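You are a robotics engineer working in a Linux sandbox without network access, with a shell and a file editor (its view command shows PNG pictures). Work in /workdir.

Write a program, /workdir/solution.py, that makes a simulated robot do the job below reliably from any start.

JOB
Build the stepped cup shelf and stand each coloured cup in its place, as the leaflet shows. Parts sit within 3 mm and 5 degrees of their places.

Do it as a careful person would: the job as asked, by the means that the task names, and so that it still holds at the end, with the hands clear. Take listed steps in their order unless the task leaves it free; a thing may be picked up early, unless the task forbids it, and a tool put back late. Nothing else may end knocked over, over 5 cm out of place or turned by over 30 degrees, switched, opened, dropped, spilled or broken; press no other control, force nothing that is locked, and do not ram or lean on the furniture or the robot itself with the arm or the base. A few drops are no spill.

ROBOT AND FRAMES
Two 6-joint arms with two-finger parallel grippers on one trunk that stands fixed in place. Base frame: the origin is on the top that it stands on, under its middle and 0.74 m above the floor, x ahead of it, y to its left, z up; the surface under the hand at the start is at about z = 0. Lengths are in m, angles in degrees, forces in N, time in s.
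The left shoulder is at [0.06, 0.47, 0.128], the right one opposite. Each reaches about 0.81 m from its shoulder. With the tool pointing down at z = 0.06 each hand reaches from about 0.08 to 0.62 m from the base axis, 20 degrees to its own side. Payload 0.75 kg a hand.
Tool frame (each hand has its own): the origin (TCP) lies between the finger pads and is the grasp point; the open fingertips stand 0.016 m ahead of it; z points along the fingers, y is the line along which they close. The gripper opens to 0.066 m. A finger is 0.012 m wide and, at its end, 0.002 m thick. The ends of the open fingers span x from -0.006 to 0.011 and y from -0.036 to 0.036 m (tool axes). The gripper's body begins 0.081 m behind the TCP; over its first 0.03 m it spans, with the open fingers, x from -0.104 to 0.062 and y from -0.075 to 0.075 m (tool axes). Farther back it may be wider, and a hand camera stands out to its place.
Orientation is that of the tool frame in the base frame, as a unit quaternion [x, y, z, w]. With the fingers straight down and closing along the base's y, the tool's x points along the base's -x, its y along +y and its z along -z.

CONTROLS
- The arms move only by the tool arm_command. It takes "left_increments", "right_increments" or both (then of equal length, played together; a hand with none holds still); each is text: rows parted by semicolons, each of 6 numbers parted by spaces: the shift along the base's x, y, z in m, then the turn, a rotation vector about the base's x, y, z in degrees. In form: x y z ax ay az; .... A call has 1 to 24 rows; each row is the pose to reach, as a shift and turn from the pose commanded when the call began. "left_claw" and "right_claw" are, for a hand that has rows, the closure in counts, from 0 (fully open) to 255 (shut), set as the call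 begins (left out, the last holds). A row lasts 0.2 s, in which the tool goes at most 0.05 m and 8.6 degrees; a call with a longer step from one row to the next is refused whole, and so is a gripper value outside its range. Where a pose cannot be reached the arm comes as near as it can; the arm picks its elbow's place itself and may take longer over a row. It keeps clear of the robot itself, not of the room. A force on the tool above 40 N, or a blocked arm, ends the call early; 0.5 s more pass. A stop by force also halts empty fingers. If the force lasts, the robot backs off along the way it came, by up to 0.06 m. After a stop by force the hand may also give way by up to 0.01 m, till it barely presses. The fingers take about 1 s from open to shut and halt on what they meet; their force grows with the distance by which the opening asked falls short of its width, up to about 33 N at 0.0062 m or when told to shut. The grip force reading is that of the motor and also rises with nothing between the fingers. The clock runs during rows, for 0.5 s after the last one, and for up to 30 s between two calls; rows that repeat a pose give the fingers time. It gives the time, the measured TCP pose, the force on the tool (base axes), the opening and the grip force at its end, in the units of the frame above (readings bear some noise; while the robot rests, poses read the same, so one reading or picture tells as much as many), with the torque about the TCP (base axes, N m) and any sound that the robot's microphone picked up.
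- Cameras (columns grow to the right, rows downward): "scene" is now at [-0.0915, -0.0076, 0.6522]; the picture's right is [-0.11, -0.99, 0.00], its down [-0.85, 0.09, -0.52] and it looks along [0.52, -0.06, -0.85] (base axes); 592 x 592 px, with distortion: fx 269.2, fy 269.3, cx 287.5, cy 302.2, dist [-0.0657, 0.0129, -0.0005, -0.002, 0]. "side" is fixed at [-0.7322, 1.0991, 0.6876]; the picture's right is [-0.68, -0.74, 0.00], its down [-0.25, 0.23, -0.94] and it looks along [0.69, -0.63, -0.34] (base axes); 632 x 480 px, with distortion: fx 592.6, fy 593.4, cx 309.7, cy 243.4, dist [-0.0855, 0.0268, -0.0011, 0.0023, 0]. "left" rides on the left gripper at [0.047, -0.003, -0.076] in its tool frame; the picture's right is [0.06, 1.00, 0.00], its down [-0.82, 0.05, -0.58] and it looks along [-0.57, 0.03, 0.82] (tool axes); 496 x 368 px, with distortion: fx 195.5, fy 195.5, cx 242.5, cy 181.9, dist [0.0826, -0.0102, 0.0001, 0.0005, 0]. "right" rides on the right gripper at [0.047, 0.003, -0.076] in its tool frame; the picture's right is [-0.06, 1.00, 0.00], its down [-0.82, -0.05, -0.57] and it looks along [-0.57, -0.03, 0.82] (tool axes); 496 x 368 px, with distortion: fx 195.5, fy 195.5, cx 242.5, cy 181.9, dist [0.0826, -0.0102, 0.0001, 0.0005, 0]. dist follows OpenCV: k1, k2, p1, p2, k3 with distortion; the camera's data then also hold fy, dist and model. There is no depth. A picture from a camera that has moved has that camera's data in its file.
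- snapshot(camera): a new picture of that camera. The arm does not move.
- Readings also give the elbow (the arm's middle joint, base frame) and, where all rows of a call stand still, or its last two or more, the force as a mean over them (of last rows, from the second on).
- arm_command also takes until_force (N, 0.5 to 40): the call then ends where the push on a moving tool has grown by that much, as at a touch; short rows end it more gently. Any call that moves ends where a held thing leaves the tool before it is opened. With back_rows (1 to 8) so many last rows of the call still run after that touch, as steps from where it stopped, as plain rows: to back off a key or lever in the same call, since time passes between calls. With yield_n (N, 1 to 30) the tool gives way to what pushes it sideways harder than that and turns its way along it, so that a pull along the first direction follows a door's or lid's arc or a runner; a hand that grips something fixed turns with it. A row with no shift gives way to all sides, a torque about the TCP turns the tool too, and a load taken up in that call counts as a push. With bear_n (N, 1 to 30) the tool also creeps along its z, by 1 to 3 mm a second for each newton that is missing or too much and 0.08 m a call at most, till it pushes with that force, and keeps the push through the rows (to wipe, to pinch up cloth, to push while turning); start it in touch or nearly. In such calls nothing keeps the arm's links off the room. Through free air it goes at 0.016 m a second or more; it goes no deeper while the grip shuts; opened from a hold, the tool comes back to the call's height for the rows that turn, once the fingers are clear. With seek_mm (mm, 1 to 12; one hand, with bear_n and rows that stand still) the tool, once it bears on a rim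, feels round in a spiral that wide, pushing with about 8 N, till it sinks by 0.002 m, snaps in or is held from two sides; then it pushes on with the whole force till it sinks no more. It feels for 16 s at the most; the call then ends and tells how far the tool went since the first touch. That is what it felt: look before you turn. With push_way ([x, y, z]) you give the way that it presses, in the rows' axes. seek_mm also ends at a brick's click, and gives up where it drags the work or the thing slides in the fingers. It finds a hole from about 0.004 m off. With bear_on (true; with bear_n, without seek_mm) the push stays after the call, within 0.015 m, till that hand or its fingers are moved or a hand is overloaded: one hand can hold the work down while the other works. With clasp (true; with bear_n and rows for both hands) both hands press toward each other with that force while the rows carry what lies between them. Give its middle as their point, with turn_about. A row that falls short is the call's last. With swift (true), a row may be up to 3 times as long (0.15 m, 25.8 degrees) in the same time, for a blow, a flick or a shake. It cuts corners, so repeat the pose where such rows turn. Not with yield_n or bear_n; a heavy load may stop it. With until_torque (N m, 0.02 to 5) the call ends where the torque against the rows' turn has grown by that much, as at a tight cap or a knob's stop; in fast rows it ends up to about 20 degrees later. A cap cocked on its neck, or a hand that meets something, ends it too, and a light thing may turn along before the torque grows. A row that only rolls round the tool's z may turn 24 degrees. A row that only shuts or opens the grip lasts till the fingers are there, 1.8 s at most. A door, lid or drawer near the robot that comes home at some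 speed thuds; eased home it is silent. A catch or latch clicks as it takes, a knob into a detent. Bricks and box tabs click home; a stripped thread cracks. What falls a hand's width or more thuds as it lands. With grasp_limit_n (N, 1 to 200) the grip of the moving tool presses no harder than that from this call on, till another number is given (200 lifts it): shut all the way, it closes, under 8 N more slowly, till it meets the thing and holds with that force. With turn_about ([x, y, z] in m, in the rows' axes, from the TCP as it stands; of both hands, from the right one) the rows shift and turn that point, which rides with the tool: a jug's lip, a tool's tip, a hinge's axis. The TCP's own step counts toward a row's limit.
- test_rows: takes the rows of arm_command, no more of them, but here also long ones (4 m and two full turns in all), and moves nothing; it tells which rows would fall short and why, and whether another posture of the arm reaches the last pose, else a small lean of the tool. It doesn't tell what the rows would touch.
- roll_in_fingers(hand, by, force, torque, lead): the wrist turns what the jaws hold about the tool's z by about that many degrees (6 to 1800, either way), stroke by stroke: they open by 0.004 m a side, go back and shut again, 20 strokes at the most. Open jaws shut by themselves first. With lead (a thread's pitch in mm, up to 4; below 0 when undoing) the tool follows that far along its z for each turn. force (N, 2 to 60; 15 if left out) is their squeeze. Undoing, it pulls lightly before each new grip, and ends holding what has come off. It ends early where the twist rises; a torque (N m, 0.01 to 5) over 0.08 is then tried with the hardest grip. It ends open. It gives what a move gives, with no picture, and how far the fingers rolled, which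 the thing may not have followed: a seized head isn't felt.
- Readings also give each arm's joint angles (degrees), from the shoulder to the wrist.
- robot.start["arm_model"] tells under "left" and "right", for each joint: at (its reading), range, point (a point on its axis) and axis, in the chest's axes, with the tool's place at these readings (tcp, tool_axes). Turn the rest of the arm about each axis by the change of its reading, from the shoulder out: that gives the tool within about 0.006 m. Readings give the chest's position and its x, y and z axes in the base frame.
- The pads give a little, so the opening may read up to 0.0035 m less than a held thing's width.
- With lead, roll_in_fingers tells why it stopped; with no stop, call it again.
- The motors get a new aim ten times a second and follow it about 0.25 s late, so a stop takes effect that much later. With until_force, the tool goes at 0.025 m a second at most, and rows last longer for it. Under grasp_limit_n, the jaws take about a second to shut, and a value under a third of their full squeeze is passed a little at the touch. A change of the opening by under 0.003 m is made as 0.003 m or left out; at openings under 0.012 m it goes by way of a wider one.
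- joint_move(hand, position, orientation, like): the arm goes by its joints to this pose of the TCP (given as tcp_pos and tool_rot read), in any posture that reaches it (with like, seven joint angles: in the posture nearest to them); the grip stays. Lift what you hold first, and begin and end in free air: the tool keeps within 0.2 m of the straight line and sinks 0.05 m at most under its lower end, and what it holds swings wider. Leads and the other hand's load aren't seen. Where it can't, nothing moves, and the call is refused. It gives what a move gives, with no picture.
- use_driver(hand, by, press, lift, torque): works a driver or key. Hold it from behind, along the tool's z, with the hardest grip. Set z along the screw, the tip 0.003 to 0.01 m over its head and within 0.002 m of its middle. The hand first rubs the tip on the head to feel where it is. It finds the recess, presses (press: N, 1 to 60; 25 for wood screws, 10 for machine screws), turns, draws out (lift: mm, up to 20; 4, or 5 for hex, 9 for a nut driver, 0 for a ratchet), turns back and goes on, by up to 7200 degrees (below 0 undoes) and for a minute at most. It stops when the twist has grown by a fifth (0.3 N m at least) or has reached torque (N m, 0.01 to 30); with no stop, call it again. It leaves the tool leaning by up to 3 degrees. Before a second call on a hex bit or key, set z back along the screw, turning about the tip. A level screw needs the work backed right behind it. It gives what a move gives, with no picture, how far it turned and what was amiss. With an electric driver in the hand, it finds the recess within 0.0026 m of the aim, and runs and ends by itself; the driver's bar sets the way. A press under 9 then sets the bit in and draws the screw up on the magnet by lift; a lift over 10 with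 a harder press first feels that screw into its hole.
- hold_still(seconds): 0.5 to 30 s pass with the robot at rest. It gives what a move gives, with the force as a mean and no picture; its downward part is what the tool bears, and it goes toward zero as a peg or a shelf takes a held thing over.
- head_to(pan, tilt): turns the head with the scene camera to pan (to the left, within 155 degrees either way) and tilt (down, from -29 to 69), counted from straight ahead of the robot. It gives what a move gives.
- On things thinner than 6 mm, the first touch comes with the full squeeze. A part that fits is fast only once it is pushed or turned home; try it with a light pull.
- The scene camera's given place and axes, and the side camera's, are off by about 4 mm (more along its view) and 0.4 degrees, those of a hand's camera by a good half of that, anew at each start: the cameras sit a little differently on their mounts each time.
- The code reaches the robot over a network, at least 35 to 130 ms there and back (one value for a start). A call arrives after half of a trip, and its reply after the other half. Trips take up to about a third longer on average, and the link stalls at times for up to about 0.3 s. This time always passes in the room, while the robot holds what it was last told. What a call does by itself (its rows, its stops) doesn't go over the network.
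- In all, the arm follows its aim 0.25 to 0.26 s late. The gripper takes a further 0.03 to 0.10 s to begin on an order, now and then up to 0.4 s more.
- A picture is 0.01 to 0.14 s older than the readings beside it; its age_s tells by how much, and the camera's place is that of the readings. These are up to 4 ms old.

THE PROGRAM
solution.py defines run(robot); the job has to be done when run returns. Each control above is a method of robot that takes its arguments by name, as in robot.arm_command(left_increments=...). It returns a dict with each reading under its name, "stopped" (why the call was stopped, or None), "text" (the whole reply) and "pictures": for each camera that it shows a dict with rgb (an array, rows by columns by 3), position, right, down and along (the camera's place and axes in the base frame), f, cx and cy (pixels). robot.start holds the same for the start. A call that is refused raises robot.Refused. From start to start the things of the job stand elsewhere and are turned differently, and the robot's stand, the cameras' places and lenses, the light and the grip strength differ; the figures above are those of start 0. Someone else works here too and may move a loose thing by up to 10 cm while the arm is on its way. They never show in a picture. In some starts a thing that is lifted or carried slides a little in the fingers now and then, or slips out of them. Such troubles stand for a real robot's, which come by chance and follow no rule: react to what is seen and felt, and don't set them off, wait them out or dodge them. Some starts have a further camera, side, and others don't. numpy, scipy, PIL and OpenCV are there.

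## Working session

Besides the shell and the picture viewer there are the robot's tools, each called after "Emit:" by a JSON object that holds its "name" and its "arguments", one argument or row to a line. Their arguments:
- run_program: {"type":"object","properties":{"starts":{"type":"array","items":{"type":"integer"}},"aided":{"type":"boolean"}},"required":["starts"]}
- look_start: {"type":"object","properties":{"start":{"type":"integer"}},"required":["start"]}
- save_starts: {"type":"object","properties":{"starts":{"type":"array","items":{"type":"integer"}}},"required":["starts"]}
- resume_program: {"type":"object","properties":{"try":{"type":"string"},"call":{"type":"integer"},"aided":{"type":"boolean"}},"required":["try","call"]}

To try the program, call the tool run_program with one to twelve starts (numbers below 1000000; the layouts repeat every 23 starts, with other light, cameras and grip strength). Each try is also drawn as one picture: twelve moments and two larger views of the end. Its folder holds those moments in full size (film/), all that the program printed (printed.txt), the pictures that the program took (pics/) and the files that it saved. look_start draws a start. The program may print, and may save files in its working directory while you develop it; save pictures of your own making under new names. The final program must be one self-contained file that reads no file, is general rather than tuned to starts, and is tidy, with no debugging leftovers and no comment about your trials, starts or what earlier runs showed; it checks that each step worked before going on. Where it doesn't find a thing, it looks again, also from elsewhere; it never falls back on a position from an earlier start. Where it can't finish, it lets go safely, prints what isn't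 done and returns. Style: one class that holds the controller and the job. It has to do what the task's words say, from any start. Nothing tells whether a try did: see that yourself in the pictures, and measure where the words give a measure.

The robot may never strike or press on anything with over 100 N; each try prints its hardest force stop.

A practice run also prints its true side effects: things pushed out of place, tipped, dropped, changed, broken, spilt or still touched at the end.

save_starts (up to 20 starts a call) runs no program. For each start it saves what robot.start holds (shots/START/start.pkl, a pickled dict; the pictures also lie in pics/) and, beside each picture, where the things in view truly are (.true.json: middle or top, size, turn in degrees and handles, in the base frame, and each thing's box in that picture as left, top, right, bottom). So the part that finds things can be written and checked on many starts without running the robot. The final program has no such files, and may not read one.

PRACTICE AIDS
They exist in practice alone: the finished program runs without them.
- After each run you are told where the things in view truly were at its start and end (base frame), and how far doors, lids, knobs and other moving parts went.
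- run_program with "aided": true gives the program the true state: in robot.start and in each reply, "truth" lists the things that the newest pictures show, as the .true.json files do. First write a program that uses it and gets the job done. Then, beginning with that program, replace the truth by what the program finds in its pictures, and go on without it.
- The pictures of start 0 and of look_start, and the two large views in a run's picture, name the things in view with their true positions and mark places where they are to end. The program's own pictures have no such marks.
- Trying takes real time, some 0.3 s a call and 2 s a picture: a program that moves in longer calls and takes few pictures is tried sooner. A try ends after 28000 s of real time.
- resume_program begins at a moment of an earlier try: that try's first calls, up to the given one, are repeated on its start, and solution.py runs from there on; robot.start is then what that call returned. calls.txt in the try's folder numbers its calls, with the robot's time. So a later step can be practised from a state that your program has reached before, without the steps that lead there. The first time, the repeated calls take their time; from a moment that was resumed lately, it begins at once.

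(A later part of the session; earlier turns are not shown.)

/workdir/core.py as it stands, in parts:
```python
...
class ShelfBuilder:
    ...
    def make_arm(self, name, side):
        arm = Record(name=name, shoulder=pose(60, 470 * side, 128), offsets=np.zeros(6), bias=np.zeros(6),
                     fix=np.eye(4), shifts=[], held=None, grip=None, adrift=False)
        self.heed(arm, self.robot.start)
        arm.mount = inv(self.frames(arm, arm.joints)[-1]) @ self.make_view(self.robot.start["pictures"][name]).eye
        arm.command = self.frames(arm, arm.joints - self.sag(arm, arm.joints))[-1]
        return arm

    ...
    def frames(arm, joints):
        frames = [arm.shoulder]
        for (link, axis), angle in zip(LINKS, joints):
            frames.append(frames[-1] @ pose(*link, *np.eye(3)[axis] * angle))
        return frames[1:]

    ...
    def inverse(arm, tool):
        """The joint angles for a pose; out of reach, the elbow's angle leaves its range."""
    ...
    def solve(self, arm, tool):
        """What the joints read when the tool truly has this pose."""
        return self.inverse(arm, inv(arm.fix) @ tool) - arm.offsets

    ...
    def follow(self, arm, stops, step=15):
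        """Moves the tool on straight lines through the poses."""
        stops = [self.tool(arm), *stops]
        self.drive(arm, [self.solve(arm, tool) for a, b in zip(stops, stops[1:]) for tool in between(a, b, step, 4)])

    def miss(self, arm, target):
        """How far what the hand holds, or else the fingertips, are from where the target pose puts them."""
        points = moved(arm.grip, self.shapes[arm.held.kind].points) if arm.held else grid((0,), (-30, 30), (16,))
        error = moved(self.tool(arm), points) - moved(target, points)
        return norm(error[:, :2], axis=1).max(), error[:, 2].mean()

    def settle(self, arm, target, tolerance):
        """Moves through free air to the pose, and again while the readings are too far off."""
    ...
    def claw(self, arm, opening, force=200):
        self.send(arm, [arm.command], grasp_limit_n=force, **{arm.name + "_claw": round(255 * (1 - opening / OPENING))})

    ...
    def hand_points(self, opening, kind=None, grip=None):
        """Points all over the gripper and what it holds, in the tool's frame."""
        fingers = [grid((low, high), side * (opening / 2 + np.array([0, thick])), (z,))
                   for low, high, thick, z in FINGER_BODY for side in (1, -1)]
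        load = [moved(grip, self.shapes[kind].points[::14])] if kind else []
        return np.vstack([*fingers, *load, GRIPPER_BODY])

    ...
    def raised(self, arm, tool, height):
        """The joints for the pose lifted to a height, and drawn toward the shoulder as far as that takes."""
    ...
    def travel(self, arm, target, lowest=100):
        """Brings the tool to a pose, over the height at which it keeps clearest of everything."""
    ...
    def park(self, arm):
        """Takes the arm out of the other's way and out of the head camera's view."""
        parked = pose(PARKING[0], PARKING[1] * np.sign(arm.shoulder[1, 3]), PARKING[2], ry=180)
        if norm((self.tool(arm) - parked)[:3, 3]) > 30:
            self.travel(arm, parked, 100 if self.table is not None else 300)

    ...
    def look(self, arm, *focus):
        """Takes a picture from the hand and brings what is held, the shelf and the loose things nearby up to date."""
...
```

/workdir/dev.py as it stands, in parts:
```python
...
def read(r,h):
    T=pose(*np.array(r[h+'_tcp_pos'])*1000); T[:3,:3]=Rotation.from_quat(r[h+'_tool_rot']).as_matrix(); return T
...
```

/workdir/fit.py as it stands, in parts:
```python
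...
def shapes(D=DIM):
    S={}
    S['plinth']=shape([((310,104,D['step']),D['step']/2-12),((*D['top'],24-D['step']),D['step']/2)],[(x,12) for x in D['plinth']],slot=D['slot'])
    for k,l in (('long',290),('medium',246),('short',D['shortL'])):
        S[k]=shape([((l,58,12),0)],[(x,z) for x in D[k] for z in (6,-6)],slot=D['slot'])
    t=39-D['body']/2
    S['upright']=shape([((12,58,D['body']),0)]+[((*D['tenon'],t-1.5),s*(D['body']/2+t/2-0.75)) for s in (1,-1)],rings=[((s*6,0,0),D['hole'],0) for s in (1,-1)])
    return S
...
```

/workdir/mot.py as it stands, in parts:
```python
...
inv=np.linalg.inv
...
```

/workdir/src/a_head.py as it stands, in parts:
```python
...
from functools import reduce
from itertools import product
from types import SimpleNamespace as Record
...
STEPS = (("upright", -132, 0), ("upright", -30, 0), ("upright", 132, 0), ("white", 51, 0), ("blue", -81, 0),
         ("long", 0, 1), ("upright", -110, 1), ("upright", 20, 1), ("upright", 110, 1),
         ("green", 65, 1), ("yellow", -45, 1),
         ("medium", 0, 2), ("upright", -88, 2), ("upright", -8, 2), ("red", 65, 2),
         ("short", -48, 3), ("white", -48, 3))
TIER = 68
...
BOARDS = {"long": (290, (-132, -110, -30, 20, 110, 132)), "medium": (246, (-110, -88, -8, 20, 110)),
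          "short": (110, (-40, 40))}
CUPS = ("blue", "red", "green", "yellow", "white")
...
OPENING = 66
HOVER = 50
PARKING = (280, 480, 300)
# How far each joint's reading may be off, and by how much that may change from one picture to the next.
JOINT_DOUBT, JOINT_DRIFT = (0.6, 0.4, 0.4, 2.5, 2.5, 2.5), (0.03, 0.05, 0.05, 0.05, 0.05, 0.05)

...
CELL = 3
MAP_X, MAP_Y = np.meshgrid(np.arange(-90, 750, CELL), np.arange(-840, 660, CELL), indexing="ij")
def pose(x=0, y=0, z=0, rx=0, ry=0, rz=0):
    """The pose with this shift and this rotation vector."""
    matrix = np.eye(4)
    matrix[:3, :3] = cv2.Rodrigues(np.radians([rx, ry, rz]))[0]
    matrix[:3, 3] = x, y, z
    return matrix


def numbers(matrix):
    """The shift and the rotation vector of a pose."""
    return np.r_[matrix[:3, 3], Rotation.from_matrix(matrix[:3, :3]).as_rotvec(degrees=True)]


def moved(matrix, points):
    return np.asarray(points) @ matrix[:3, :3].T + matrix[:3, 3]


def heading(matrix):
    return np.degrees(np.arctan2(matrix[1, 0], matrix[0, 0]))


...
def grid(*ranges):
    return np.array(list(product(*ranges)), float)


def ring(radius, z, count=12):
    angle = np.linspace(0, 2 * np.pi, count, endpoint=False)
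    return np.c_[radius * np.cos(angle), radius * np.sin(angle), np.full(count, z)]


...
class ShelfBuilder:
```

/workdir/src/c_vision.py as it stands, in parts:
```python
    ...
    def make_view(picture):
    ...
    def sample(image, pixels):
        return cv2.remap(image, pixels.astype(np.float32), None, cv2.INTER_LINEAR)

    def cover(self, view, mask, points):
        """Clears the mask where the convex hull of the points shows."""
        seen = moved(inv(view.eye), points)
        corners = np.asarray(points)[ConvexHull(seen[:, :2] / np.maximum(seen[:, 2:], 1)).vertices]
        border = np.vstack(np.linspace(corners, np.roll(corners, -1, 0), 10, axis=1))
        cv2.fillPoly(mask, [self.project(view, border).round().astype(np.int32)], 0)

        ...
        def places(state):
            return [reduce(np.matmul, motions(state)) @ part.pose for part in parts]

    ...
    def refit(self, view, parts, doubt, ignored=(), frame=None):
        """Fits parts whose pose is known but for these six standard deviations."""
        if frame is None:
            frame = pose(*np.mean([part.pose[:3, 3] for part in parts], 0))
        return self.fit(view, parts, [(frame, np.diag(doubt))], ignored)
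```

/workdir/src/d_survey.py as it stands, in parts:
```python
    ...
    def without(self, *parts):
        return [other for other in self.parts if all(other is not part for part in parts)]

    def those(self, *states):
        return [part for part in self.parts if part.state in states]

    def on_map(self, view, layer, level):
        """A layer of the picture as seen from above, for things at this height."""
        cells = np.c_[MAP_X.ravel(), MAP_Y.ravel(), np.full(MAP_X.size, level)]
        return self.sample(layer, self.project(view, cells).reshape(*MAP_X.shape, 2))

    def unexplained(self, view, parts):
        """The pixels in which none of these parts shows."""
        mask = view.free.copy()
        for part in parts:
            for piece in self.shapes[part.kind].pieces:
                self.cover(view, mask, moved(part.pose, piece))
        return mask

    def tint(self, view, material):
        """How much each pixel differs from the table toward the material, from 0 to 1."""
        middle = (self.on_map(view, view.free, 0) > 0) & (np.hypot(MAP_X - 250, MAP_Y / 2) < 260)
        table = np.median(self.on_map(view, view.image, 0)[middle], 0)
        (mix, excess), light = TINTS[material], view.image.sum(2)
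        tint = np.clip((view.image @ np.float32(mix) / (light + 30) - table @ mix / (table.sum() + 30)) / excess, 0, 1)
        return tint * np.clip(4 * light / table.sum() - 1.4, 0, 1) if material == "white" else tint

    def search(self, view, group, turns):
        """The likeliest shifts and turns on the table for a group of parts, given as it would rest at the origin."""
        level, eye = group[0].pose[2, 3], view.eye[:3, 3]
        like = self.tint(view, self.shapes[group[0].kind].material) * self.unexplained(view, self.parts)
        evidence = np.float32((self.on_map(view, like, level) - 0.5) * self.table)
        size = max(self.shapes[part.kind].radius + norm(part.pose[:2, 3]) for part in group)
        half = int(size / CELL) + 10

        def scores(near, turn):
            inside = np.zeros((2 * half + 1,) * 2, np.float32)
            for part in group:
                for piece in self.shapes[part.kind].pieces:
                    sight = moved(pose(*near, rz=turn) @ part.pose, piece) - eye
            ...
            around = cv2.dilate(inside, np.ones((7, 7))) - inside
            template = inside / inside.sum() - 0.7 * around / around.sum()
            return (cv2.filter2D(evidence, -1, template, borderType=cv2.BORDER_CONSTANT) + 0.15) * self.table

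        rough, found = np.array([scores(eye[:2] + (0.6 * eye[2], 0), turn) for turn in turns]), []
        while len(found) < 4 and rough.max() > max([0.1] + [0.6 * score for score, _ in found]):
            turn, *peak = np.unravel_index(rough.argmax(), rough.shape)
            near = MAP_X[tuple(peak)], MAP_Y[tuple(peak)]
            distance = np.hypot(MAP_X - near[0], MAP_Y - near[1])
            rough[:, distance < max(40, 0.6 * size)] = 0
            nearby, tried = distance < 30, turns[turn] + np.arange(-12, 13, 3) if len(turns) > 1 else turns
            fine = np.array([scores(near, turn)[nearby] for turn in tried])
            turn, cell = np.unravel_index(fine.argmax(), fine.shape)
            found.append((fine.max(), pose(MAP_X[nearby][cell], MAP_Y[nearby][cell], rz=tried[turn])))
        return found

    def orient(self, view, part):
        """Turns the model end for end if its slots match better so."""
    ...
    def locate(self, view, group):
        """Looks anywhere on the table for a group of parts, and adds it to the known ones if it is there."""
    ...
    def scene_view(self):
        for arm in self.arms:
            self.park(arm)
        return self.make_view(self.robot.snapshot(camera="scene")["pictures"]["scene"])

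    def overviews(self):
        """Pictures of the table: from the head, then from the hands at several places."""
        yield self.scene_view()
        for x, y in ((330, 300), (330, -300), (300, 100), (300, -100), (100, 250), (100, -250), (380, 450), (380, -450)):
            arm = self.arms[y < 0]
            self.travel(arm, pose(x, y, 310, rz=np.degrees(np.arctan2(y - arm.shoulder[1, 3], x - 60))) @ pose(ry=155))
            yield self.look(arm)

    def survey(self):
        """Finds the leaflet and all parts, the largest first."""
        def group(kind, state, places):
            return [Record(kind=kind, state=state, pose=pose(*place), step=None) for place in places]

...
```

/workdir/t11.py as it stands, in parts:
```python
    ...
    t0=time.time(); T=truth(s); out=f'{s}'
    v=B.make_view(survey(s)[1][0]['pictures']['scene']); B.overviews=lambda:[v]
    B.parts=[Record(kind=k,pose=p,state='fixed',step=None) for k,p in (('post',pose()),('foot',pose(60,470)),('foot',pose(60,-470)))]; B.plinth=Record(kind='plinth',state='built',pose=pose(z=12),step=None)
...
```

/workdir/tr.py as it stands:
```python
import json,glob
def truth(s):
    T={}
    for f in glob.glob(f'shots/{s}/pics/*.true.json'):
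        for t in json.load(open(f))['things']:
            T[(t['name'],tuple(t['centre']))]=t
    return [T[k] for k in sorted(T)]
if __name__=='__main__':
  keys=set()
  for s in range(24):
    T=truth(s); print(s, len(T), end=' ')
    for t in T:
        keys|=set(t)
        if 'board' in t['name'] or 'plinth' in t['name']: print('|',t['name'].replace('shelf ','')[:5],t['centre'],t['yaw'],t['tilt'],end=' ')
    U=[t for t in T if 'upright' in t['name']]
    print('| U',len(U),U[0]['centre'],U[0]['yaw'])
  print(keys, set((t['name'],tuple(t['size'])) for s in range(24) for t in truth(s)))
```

View /workdir/v/a.png

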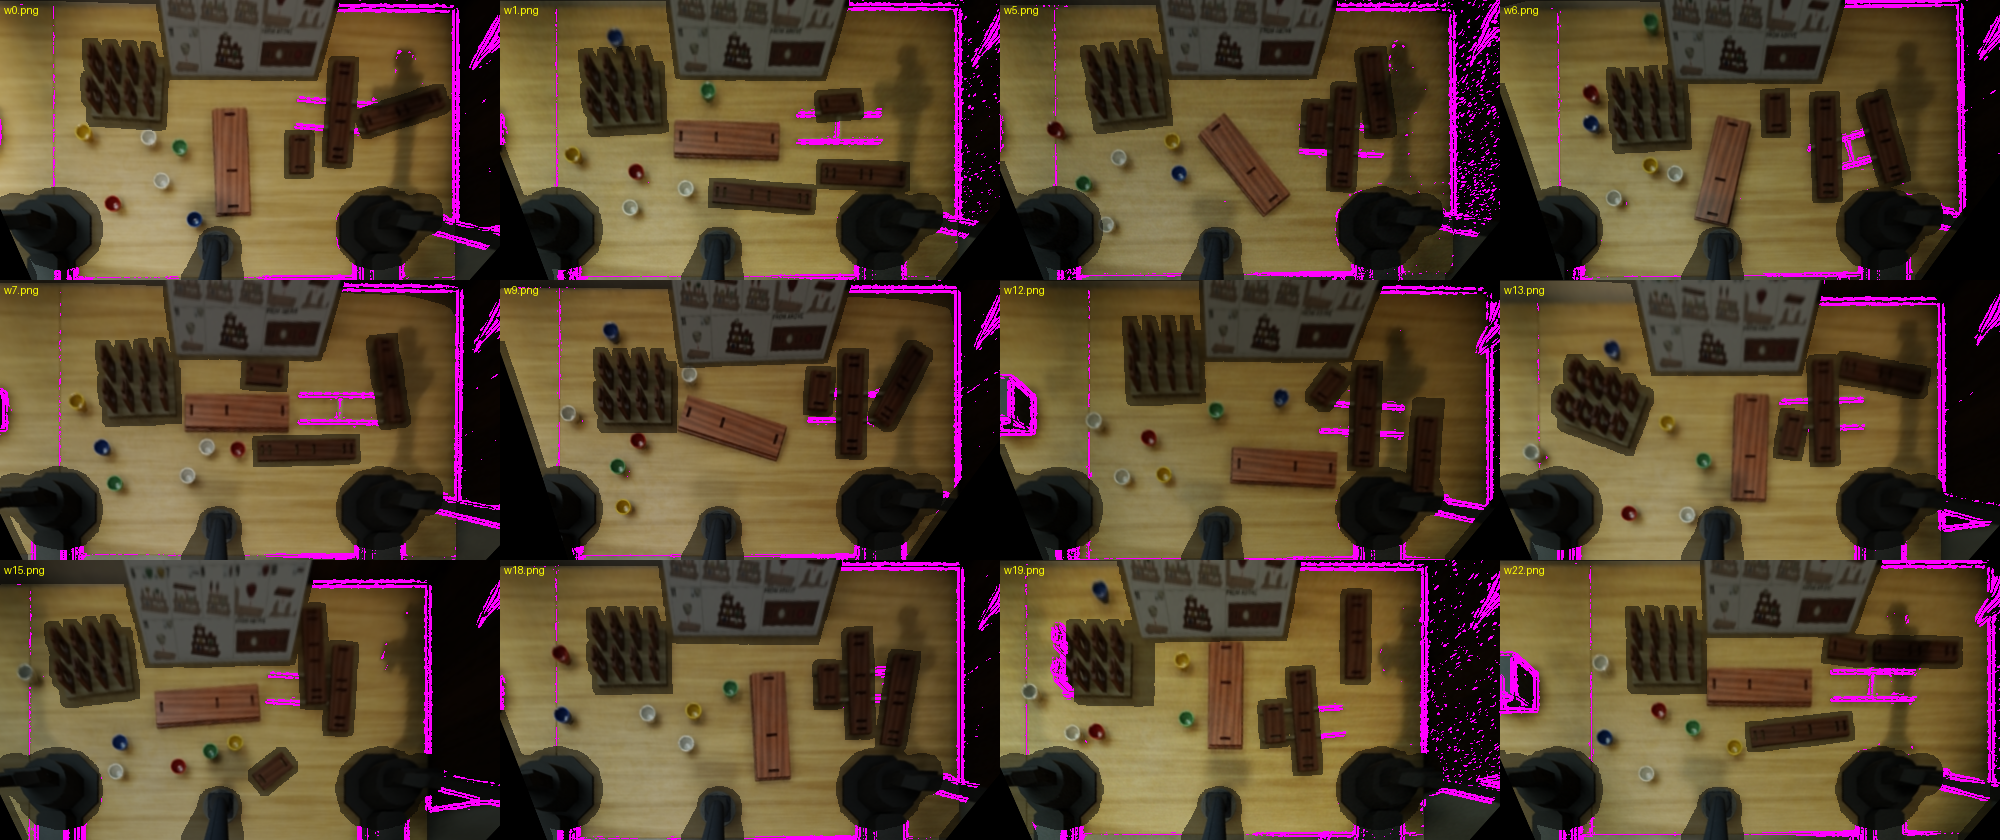

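```bash
cd /workdir && python3 - <<'E'
s=open('/workdir/src/d_survey.py').read()
s=s.replace("like = self.tint(view, self.shapes[group[0].kind].material) * self.unexplained(view, self.parts)","like = np.where(self.unexplained(view, self.parts), self.tint(view, self.shapes[group[0].kind].material), 0.25)")
s=s.replace("evidence = np.float32((self.on_map(view, like, level) - 0.5) * self.table)","evidence = np.float32(self.on_map(view, like - 0.25, level) - 0.25) * self.table")
s=s.replace('''            distance = np.hypot(MAP_X - near[0], MAP_Y - near[1])
            rough[:, distance < max(40, 0.6 * size)] = 0
            nearby, tried = distance < 30, turns[turn] + np.arange(-12, 13, 3) if len(turns) > 1 else turns
''','''            nearby = np.hypot(MAP_X - near[0], MAP_Y - near[1]) < max(35, 0.6 * size)
            rough[:, nearby] = 0
            tried = turns[turn] + np.arange(-18, 19, 3) if len(turns) > 1 else turns
''')
s=s.replace('''        return self.make_view(self.robot.snapshot(camera="scene")["pictures"]["scene"])
''','''        return self.mask_arms(self.make_view(self.robot.snapshot(camera="scene")["pictures"]["scene"]))

    def mask_arms(self, view):
        for arm in self.arms:
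            joints = [frame[:3, 3] for frame in self.frames(arm, arm.joints)]
            for start, end in zip(joints[1:], joints[2:]):
                self.cover(view, view.free, np.vstack([point + grid(*[(-30, 30)] * 3) for point in (start, end)]))
        return view
''')
open('/workdir/src/d_survey.py','w').write(s)
s=open('/workdir/t11.py').read()
s=s.replace("B.overviews=lambda:[v]","B.overviews=lambda:[v]; B.robot.start=survey(s)[0]; B.arms=[B.make_arm('left',1),B.make_arm('right',-1)]\n    for a in B.arms: a.joints=B.inverse(a,pose(280,a.shoulder[1,3]*48/47,300,ry=180))\n    B.mask_arms(v)")
open('/workdir/t11.py','w').write(s)
E
cat > src/f_plan.py <<'E'
    # ------------------------------------------------------------------ planning

    @staticmethod
    def seat(step):
        """Where the step's part belongs, in the plinth's frame."""
        kind, x, tier = STEPS[step]
        return pose(x, 0, 12 + TIER * tier + (28 if kind == "upright" else -6 if kind in BOARDS else 15.5))

    @staticmethod
    def grasps(kind):
        """Poses of the tool in a part's frame, closing across its width, each with its lean."""
        height = 2 if kind in CUPS else 4.5 if kind in BOARDS else 8
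        leans = range(-30 if kind in BOARDS else 0, 41, 10)
        return [(lean, pose(z=height, rz=roll) @ pose(ry=180 - lean) @ pose(-2.5, 0, -8))
                for lean, roll in product(leans, (0, 180) if kind in ("long", "medium") else (0,))]

    def best_turn(self, arm, kind, place, grasp, obstacles):
        """Of the turns that leave the part as it is, the one that suits the arm best, and its ease."""
        turns = range(0, 360, 15) if kind in CUPS else (0,) if kind in ("long", "medium") else (0, 180)
        points = self.hand_points(OPENING)
        return max((self.ease(arm, place @ pose(rz=turn) @ grasp, points, obstacles), turn) for turn in turns)

    def plan(self, part, start, goal, others):
        """The best way to carry a part between two poses among the other parts, or None."""
        obstacles, plans = self.obstacles(others), []
        for arm, (lean, grasp) in product(self.arms, self.grasps(part.kind)):
            taking, turn = self.best_turn(arm, part.kind, start, grasp, obstacles)
            if taking > 0:
                putting, _ = self.best_turn(arm, part.kind, goal, grasp, obstacles)
                plans += [Record(arm=arm, part=part, grasp=grasp, turn=turn, ease=min(taking, putting), lean=lean,
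                                 cost=np.exp(-3 * taking) + np.exp(-3 * putting) + 0.003 * abs(lean - 10))] * int(putting > 0)
        return min(plans, key=lambda plan: plan.cost, default=None)

    def plan_later(self, part, start):
        """The way to carry a part to its seat when its turn has come and the shelf has grown."""
        shelf = [Record(kind=STEPS[step][0], pose=self.site @ self.seat(step)) for step in range(part.step)]
        others = [other for other in self.without(part) if other.state == "fixed"
                  or other.state != "built" and (other.step or len(STEPS) - 4) > part.step]
        return self.plan(part, start, self.site @ self.seat(part.step), [Record(kind="plinth", pose=self.site), *shelf, *others])

    def plan_aside(self, part, reserved):
        """A bare spot from which the part can be built in later, clear of the reserved plinth poses, and the way there."""
        free = np.uint8(self.bare)
        for other in self.without(part) + [Record(kind="plinth", pose=place) for place in reserved]:
            for piece in self.shapes[other.kind].pieces:
                cells = (moved(other.pose, piece)[:, :2] - (MAP_X[0, 0], MAP_Y[0, 0])) / CELL
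                cv2.fillConvexPoly(free, cv2.convexHull(cells[:, ::-1].round().astype(np.int32)), 0)
        room = cv2.distanceTransform(np.pad(free, 1), cv2.DIST_L2, 5)[1:-1, 1:-1] * CELL
        half = BOARDS[part.kind][0] / 2 - 20 if part.kind in BOARDS else 0
        spots = grid(range(40, 460, 20), range(-560, 440, 20), range(0, 360, 15) if half else (0,))
        along = np.c_[np.cos(np.radians(spots[:, 2])), np.sin(np.radians(spots[:, 2]))]
        axis = spots[:, None, :2] + along[:, None] * np.linspace(-half, half, 9)[:, None]
        margin = self.sample(room, (axis - (MAP_X[0, 0], MAP_Y[0, 0]))[..., ::-1] / CELL).min(1)
        cost = norm(spots[:, :2] - part.pose[:2, 3], axis=1) + 5 * np.maximum(65 - margin, 0)
        cost += 0.5 * norm(spots[:, :2] - self.site[:2, 3], axis=1) + 30 * (1 - along @ part.pose[:2, 0]) * (half > 0)
        cost[margin < 42] = np.inf
        best = None
        for _ in range(30):
            if np.isinf(cost.min()):
                break
            x, y, turn = spots[cost.argmin()]
            cost[(norm(spots[:, :2] - (x, y), axis=1) < 45) & (along @ along[cost.argmin()] > 0.7)] = np.inf
            spot = pose(x, y, self.shapes[part.kind].height / 2, rz=turn)
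            later = self.plan_later(part, spot)
            plan = later and self.plan(part, part.pose, spot, self.without(part))
            if plan and (best is None or plan.cost + later.cost < best[0]):
                best = plan.cost + later.cost, plan, spot
            if plan and later.ease > 0.6:
                break
        if best is None:
            raise RuntimeError(f"no way to move the {part.kind} part aside")
        return best[1:]

    def plan_slide(self):
        """The plinth's poses on its best way to where both arms reach, and the loose parts that lie in that way."""
        start, others, ways = self.plinth.pose, self.without(self.plinth), []
        obstacles = [self.obstacles([other]) for other in others]
        footprint = grid(np.linspace(-155, 155, 13), np.linspace(-52, 52, 5), (-4, 10))

        def gaps(points):
            return np.array([self.gaps(points, each)[:len(self.shapes[other.kind].solids)].min()
                             for other, each in zip(others, obstacles)])

        wanted = np.minimum(gaps(moved(start, footprint)) - 2, 14)
        for x, side, powers in product(SITE_X, (1, -1), ((1, 1, 1), *permutations((1, 1, 2.5)), *permutations((1, 2.5, 2.5)))):
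            way = np.array([x, 50 + 15 * side, 90 * side]) - (*start[:2, 3], heading(start))
            way[2] = (way[2] + 180) % 360 - 180
            path = [pose(dx, dy) @ start @ pose(rz=turn) for dx, dy, turn in way * np.linspace(0, 1, 13)[:, None] ** powers]
            points = np.vstack([moved(place, footprint) for place in path])
            lack = wanted - gaps(points)
            touched = self.sample(np.uint8(self.clutter), ((points[:, :2] - (MAP_X[0, 0], MAP_Y[0, 0])) / CELL)[None, :, ::-1])
            cost = norm(way[:2]) / 150 + abs(way[2]) / 60 + 0.3 * touched.sum() + 0.1 * np.ptp(powers)
            cost += sum((1 if other.kind in CUPS else 2.5) if other.state == "loose" else 1 + short
                        for other, short in zip(others, lack) if short > 0)
            ways.append((cost, path, [other for other, short in zip(others, lack) if short > 0 and other.state == "loose"]))
        self.note4, path, in_the_way = min(ways, key=lambda way: way[0])
        return path, in_the_way

    def plan_stroke(self, path):
        """The arm and the pinch on one of the plinth's ends with which it follows the path farthest, and how far."""
        obstacles, points, strokes = self.obstacles(self.without(self.plinth)), self.hand_points(20), []
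        for arm, end, roll, lean in product(self.arms, (1, -1), (90, -90), (0, 15, -15)):
            pinch = pose(143.25 * end, 0, 5.5, rz=roll) @ pose(ry=180 - lean) @ pose(-3, 0, -16)
            eases, before = [], self.solve(arm, path[0] @ pinch)
            for place in path:
                ease, joints = self.ease(arm, place @ pinch, points, obstacles), self.solve(arm, place @ pinch)
                if ease < 0.15 or np.abs(joints - before).max() > 60:
                    break
                eases, before = eases + [ease], joints
            pulling = (moved(path[-1], (143 * end, 0, 0)) - moved(path[0], (143 * end, 0, 0))) @ path[0][:3, 0] * end > 0
            if len(eases) > 1:
                strokes.append((len(eases) + min(eases) + 0.7 * pulling - abs(lean) / 15, arm, pinch, len(eases)))
        if not strokes:
            raise RuntimeError("neither hand gets at an end of the plinth")
        return max(strokes, key=lambda stroke: stroke[0])[1:]

E
cat > src/g_job.py <<'E'
    # ------------------------------------------------------------------ handling parts

    def find(self, part, view):
        """Looks for a part that is not where it was: in this picture first, then from elsewhere."""
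        self.parts = self.without(part)
        part.state = "loose"
        for view in chain([view], self.overviews()):
            part.pose = pose(z=self.shapes[part.kind].height / 2)
            if self.locate(view, [part]):
                return
        raise RuntimeError(f"the {part.kind} part is nowhere to be seen")

    def inspect(self, arm, part):
        """Measures a part from close by; fails if it is far from where it was believed to be."""
        believed, state = part.pose, part.state
        view = self.look(arm, *[part] * (state == "loose"))
        doubt = (2, 2, 1, 2, 2, 2) if state == "racked" else (7, 7, 5, 4, 4, 3) if part.kind in BOARDS else (7, 7, 3, 1, 1, 0)
        result = self.refit(view, [part], doubt)
        if result.match < 0.3:
            self.find(part, view)
            raise RuntimeError(f"the {part.kind} part has moved")
        part.pose = result.places[0]
        self.orient(view, part)
        change = numbers(inv(believed) @ part.pose)
        if norm(change[:3]) > 12 or norm(change[3:]) > 6:
            raise RuntimeError(f"the {part.kind} part lies a little elsewhere")

    def pick(self, plan):
        arm, part, grasp = plan.arm, plan.part, plan.grasp
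        part.pose = part.pose @ pose(rz=plan.turn)
        self.travel(arm, part.pose @ pose(z=HOVER) @ grasp)
        self.inspect(arm, part)
        self.settle(arm, part.pose @ pose(z=36) @ grasp, 1.3)
        self.follow(arm, [part.pose @ grasp], 12)
        if self.miss(arm, part.pose @ grasp)[1] > 4.5:
            raise RuntimeError(f"a finger came down on something beside the {part.kind} part")
        self.claw(arm, 0, CUP_GRIP if part.kind in CUPS else 200)
        if abs(arm.width - (42 if part.kind in CUPS else 57)) > 4.5:
            raise RuntimeError(f"the fingers have missed the {part.kind} part")
        tool = self.tool(arm)
        slid = numbers(inv(tool) @ part.pose @ grasp)
        arm.held, arm.grip, part.state = part, pose(slid[0], 0, slid[2], ry=slid[4]) @ inv(grasp), "held"
        self.follow(arm, [pose(z=HOVER) @ tool], 12)

    def release(self, arm):
        """Opens the hand and lifts it clear."""
        part, arm.held = arm.held, None
        self.claw(arm, OPENING)
        if part:
            part.state = "loose"
        self.follow(arm, [pose(z=HOVER) @ self.tool(arm)], 12)

    def put(self, arm, goal, depth):
        """Sets the held part down, that deep into or onto what takes it; goal() tells its pose. Returns the way to view it."""
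        part, obstacles = arm.held, self.obstacles(self.without(arm.held))
        _, turn = self.best_turn(arm, part.kind, goal(), inv(arm.grip), obstacles)

        def tool(lift, aside=0):
            return goal() @ pose(0, aside, lift) @ pose(rz=turn) @ inv(arm.grip)

        # A board hides what lies under it, so the hand looks from beside the shelf.
        points = self.hand_points(OPENING)
        asides = (65, -65) if depth and part.kind in BOARDS else (0,)
        aside = max(asides, key=lambda aside: self.ease(arm, tool(35, aside), points, obstacles, (0,)))
        self.travel(arm, tool(35, aside))
        for attempt in range(5):
            view = self.look(arm)
            if arm.width < 30:
                raise RuntimeError(f"the {part.kind} part has slipped out")
            if depth and not view.shelf_seen:
                raise RuntimeError("the shelf is not where it was")
            if aside:
                self.follow(arm, [tool(26)])
            self.settle(arm, tool(depth + 6), 0.8)
            self.follow(arm, [tool(-4 if depth else -2)], 6)
            if depth and self.miss(arm, tool(0))[1] > 4:
                self.follow(arm, [pose(x, y) @ tool(0) for x, y, _ in ring(2 + attempt / 2, 0, 8)] + [tool(-4)])
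            if self.miss(arm, tool(0))[1] < 4:
                self.release(arm)
                return tool(HOVER, aside) if aside else None
            self.follow(arm, [tool(30), tool(35, aside)])
        raise RuntimeError(f"the {part.kind} part does not go home")

    def put_aside(self, part, reserved):
        plan, spot = self.plan_aside(part, reserved)
        self.pick(plan)
        self.put(plan.arm, lambda: spot, 0)

    def build_in(self, step):
        """Carries the step's part to its seat, and tells whether it is seen to sit there."""
        kind = STEPS[step][0]
        choice = [part for part in self.those("loose", "racked") if part.kind == kind and part.step in (step, None)]
        choice.sort(key=lambda part: (part.state != "loose", norm((part.pose - self.plinth.pose)[:2, 3])))
        for part in choice:
            plan = self.plan(part, part.pose, self.plinth.pose @ self.seat(step), self.without(part))
            if plan:
                break
        else:
            choice[0].step = step
            self.put_aside(choice[0], [self.site])
            return False
        arm, part.step = plan.arm, step
        self.pick(plan)
        self.put(arm, lambda: self.plinth.pose @ self.seat(step), 0 if kind in CUPS else 11)
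        return self.sits(arm, part)

    def sits(self, arm, part):
        view = self.look(arm, part)
        result = self.refit(view, [part], (2, 2, 2, 1, 1, 0) if part.kind in CUPS else (2, 2, 3, 2, 2, 2))
        if result.match < 0.3:
            self.find(part, view)
            return False
        part.pose, seat = result.places[0], self.plinth.pose @ self.seat(part.step)
        error = inv(seat) @ part.pose
        self.note5 = error[:3, 3], np.degrees(error[:2, 2]), heading(error)
        if norm(error[:2, 3]) > (1.7 if part.kind in CUPS else 2.5) or abs(error[2, 3]) > 3 or norm(error[:2, 2]) > 0.06:
            return False
        part.pose, part.state = seat, "built"
        return True

    # ------------------------------------------------------------------ the plinth

    def calibrate(self, arm):
        """Looks at the plinth from several sides, which tells how far the arm's readings are off."""
        toward = (self.plinth.pose - arm.shoulder)[:2, 3]
        bearing = np.degrees(np.arctan2(toward[1], toward[0]))
        for height, lean, roll in ((220, 35, 0), (160, 15, 50), (130, 25, -40)):
            tool = pose(*self.plinth.pose[:2, 3], height, rz=bearing) @ pose(-20, ry=180 - lean) @ pose(rz=roll)
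            self.travel(arm, self.frames(arm, self.raised(arm, tool, 0) + arm.offsets)[-1], 205)
            view = self.look(arm)
            if not view.shelf_seen:
                raise RuntimeError("the shelf is not where it was")
        self.orient(view, self.plinth)

    def on_site(self):
        x, y = self.plinth.pose[:2, 3]
        side = self.plinth.pose[1, 0]
        return SITE_X[0] - 20 < x < SITE_X[-1] + 12 and abs(y - 50 - 15 * side) < 22 and abs(side) > 0.985

    def slide_plinth(self):
        """One move toward the place that both arms reach: clears a part out of the way, or pulls at an end."""
        if self.on_site():
            self.site = self.plinth.pose
            return True
        path, in_the_way = self.plan_slide()
        self.site = path[-1]
        if in_the_way:
            self.put_aside(in_the_way[0], path)
            return False
        arm, pinch, count = self.plan_stroke(path)
        self.travel(arm, pose(z=35) @ self.plinth.pose @ pinch)
        if not self.look(arm).shelf_seen:
            raise RuntimeError("the shelf is not where it was")
        self.claw(arm, 19.5)
        self.settle(arm, pose(z=13) @ self.plinth.pose @ pinch, 0.9)
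        self.follow(arm, [self.plinth.pose @ pinch], 6)
        if self.miss(arm, self.plinth.pose @ pinch)[1] > 3.5:
            raise RuntimeError("the finger has missed the plinth's slot")
        self.claw(arm, 0)
        self.follow(arm, [place @ pinch for place in path[1:count]], 10)
        x, y = (self.tool(arm) @ inv(pinch))[:2, 3]
        self.plinth.pose = pose(x, y, 12, rz=heading(self.tool(arm) @ inv(pinch)))
        self.covariance[12:, 12:] += np.diag((5, 5, 2)) ** 2
        self.claw(arm, 17)
        self.follow(arm, [pose(z=HOVER) @ self.tool(arm)], 8)
        self.claw(arm, OPENING)
        if not self.look(arm).shelf_seen:
            raise RuntimeError("the shelf is not where it was")
        return False

    def make_room(self):
        """Moves a part that the grown shelf would keep the hands from; tells whether there is none."""
        for part in self.those("loose"):
            plan = self.plan_later(part, part.pose)
            if not plan or plan.ease < 0.3 and norm((part.pose - self.site)[:2, 3]) < 250:
                self.put_aside(part, [self.site])
                return False
        return True

    # ------------------------------------------------------------------ the job

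    def recover(self):
        for arm in self.arms:
            if arm.held and arm.width > 30:
                raise RuntimeError("still holding")
            if arm.held or self.tool(arm)[2, 3] < 280:
                self.release(arm)

    def persist(self, attempt, *arguments, tries=8):
        """Repeats an attempt till it tells that it is done, and recovers from whatever goes wrong in it."""
        for _ in range(tries):
            try:
                if attempt(*arguments):
                    return
            except RuntimeError as trouble:
                print("trouble:", trouble)
                self.recover()
        raise RuntimeError("too many tries")

    def assign(self):
        """Gives each cup and board its step; of the white cups the one nearer the shelf goes first."""
        for part in sorted(self.those("loose"), key=lambda part: norm(part.pose[:2, 3] - (SITE_X[1], 50))):
            taken = [other.step for other in self.parts]
            part.step = next(step for step, (kind, _, _) in enumerate(STEPS) if kind == part.kind and step not in taken)

    def prepare(self):
        self.survey()
        self.assign()
        for arm in self.arms[::-1]:
            self.calibrate(arm)
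        self.persist(self.slide_plinth, tries=20)
        self.persist(self.make_room, tries=12)

    def build(self):
        self.prepare()
        for step in range(len(STEPS)):
            self.persist(self.build_in, step)
        for arm in self.arms:
            self.park(arm)
E
python3 - <<'E'
s=open('/workdir/src/a_head.py').read()
s=s.replace("from itertools import product","from itertools import chain, permutations, product")
s=s.replace("HOVER = 50\n","HOVER = 50\nCUP_GRIP = 14\nSITE_X = (160, 180, 200)\n")
open('/workdir/src/a_head.py','w').write(s)
E
cat > t12.py <<'E'
# offline dry run of the planners on the surveyed layouts
from dev import *
def load(s):
    B=ShelfBuilder(Record(start=survey(s)[0])); B.__dict__.update(pickle.load(open(f'v/w{s}.pkl','rb'))); return B
if __name__=='__main__':
  for s in map(int,sys.argv[1:]):
    t0=time.time(); B=load(s); B.assign(); out=f'{s}:'
    def aside(part,res):
        global out
        plan,spot=B.plan_aside(part,res); out+=f' {part.kind[:3]}>{plan.arm.name[0]}{plan.lean}({spot[0,3]:.0f},{spot[1,3]:.0f})e{plan.ease:.1f}'; part.pose=spot
    B.put_aside=aside
    try:
        for i in range(12):
            if B.on_site(): break
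            path,way=B.plan_slide(); B.site=path[-1]
            if way: aside(way[0],path); continue
            arm,pinch,n=B.plan_stroke(path); B.plinth.pose=path[n-1]; out+=f' S{arm.name[0]}{n}c{B.note4:.1f}'
        B.site=B.plinth.pose; out+=f' [{B.site[0,3]:.0f},{B.site[1,3]:.0f}]'
        for i in range(8):
            if B.make_room(): break
        out+=' |'
        def pick(plan):
            global out
            B.cur=plan; out+=f' {plan.part.kind[0]}{plan.arm.name[0].upper()}{plan.lean}'+(f'!{plan.ease:.1f}' if plan.ease<0.5 else '')
        def sits(arm,part): part.pose=B.plinth.pose@B.seat(part.step); part.state='built'; return True
        B.pick=pick; B.put=lambda *a:0; B.sits=sits
        for k in range(len(STEPS)):
            for i in range(3):
                if B.build_in(k): break
    except RuntimeError as e: out+=' FAIL '+str(e)
    print(out,'%.0fs'%(time.time()-t0),flush=True)
E
export OMP_NUM_THREADS=1 OPENBLAS_NUM_THREADS=1; python3 -c "import dev"; (python3 t11.py $(seq 0 11); python3 t12.py $(seq 0 11) > v/p1.txt) > v/o1.txt & (python3 t11.py $(seq 12 22); python3 t12.py $(seq 12 22) > v/p2.txt) > v/o2.txt; wait; cat v/o1.txt v/o2.txt | grep MISS;  cat v/o1.txt v/o2.txt | sed 's/|sh.*//; s/|le.*|up/|up/' | egrep '^(2|12|19) '; cat v/p1.txt v/p2.txt
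```

```text
Still running in the background as job /tmp/bash_jobs.1000/3c3bff9f16bb (pid 3169).Traceback (most recent call last):
  File "/workdir/t12.py", line 29, in <module>
    if B.build_in(k): break
       ~~~~~~~~~~^^^
  File "/workdir/core.py", line 947, in build_in
    choice[0].step = step
    ~~~~~~^^^
IndexError: list index out of range
```

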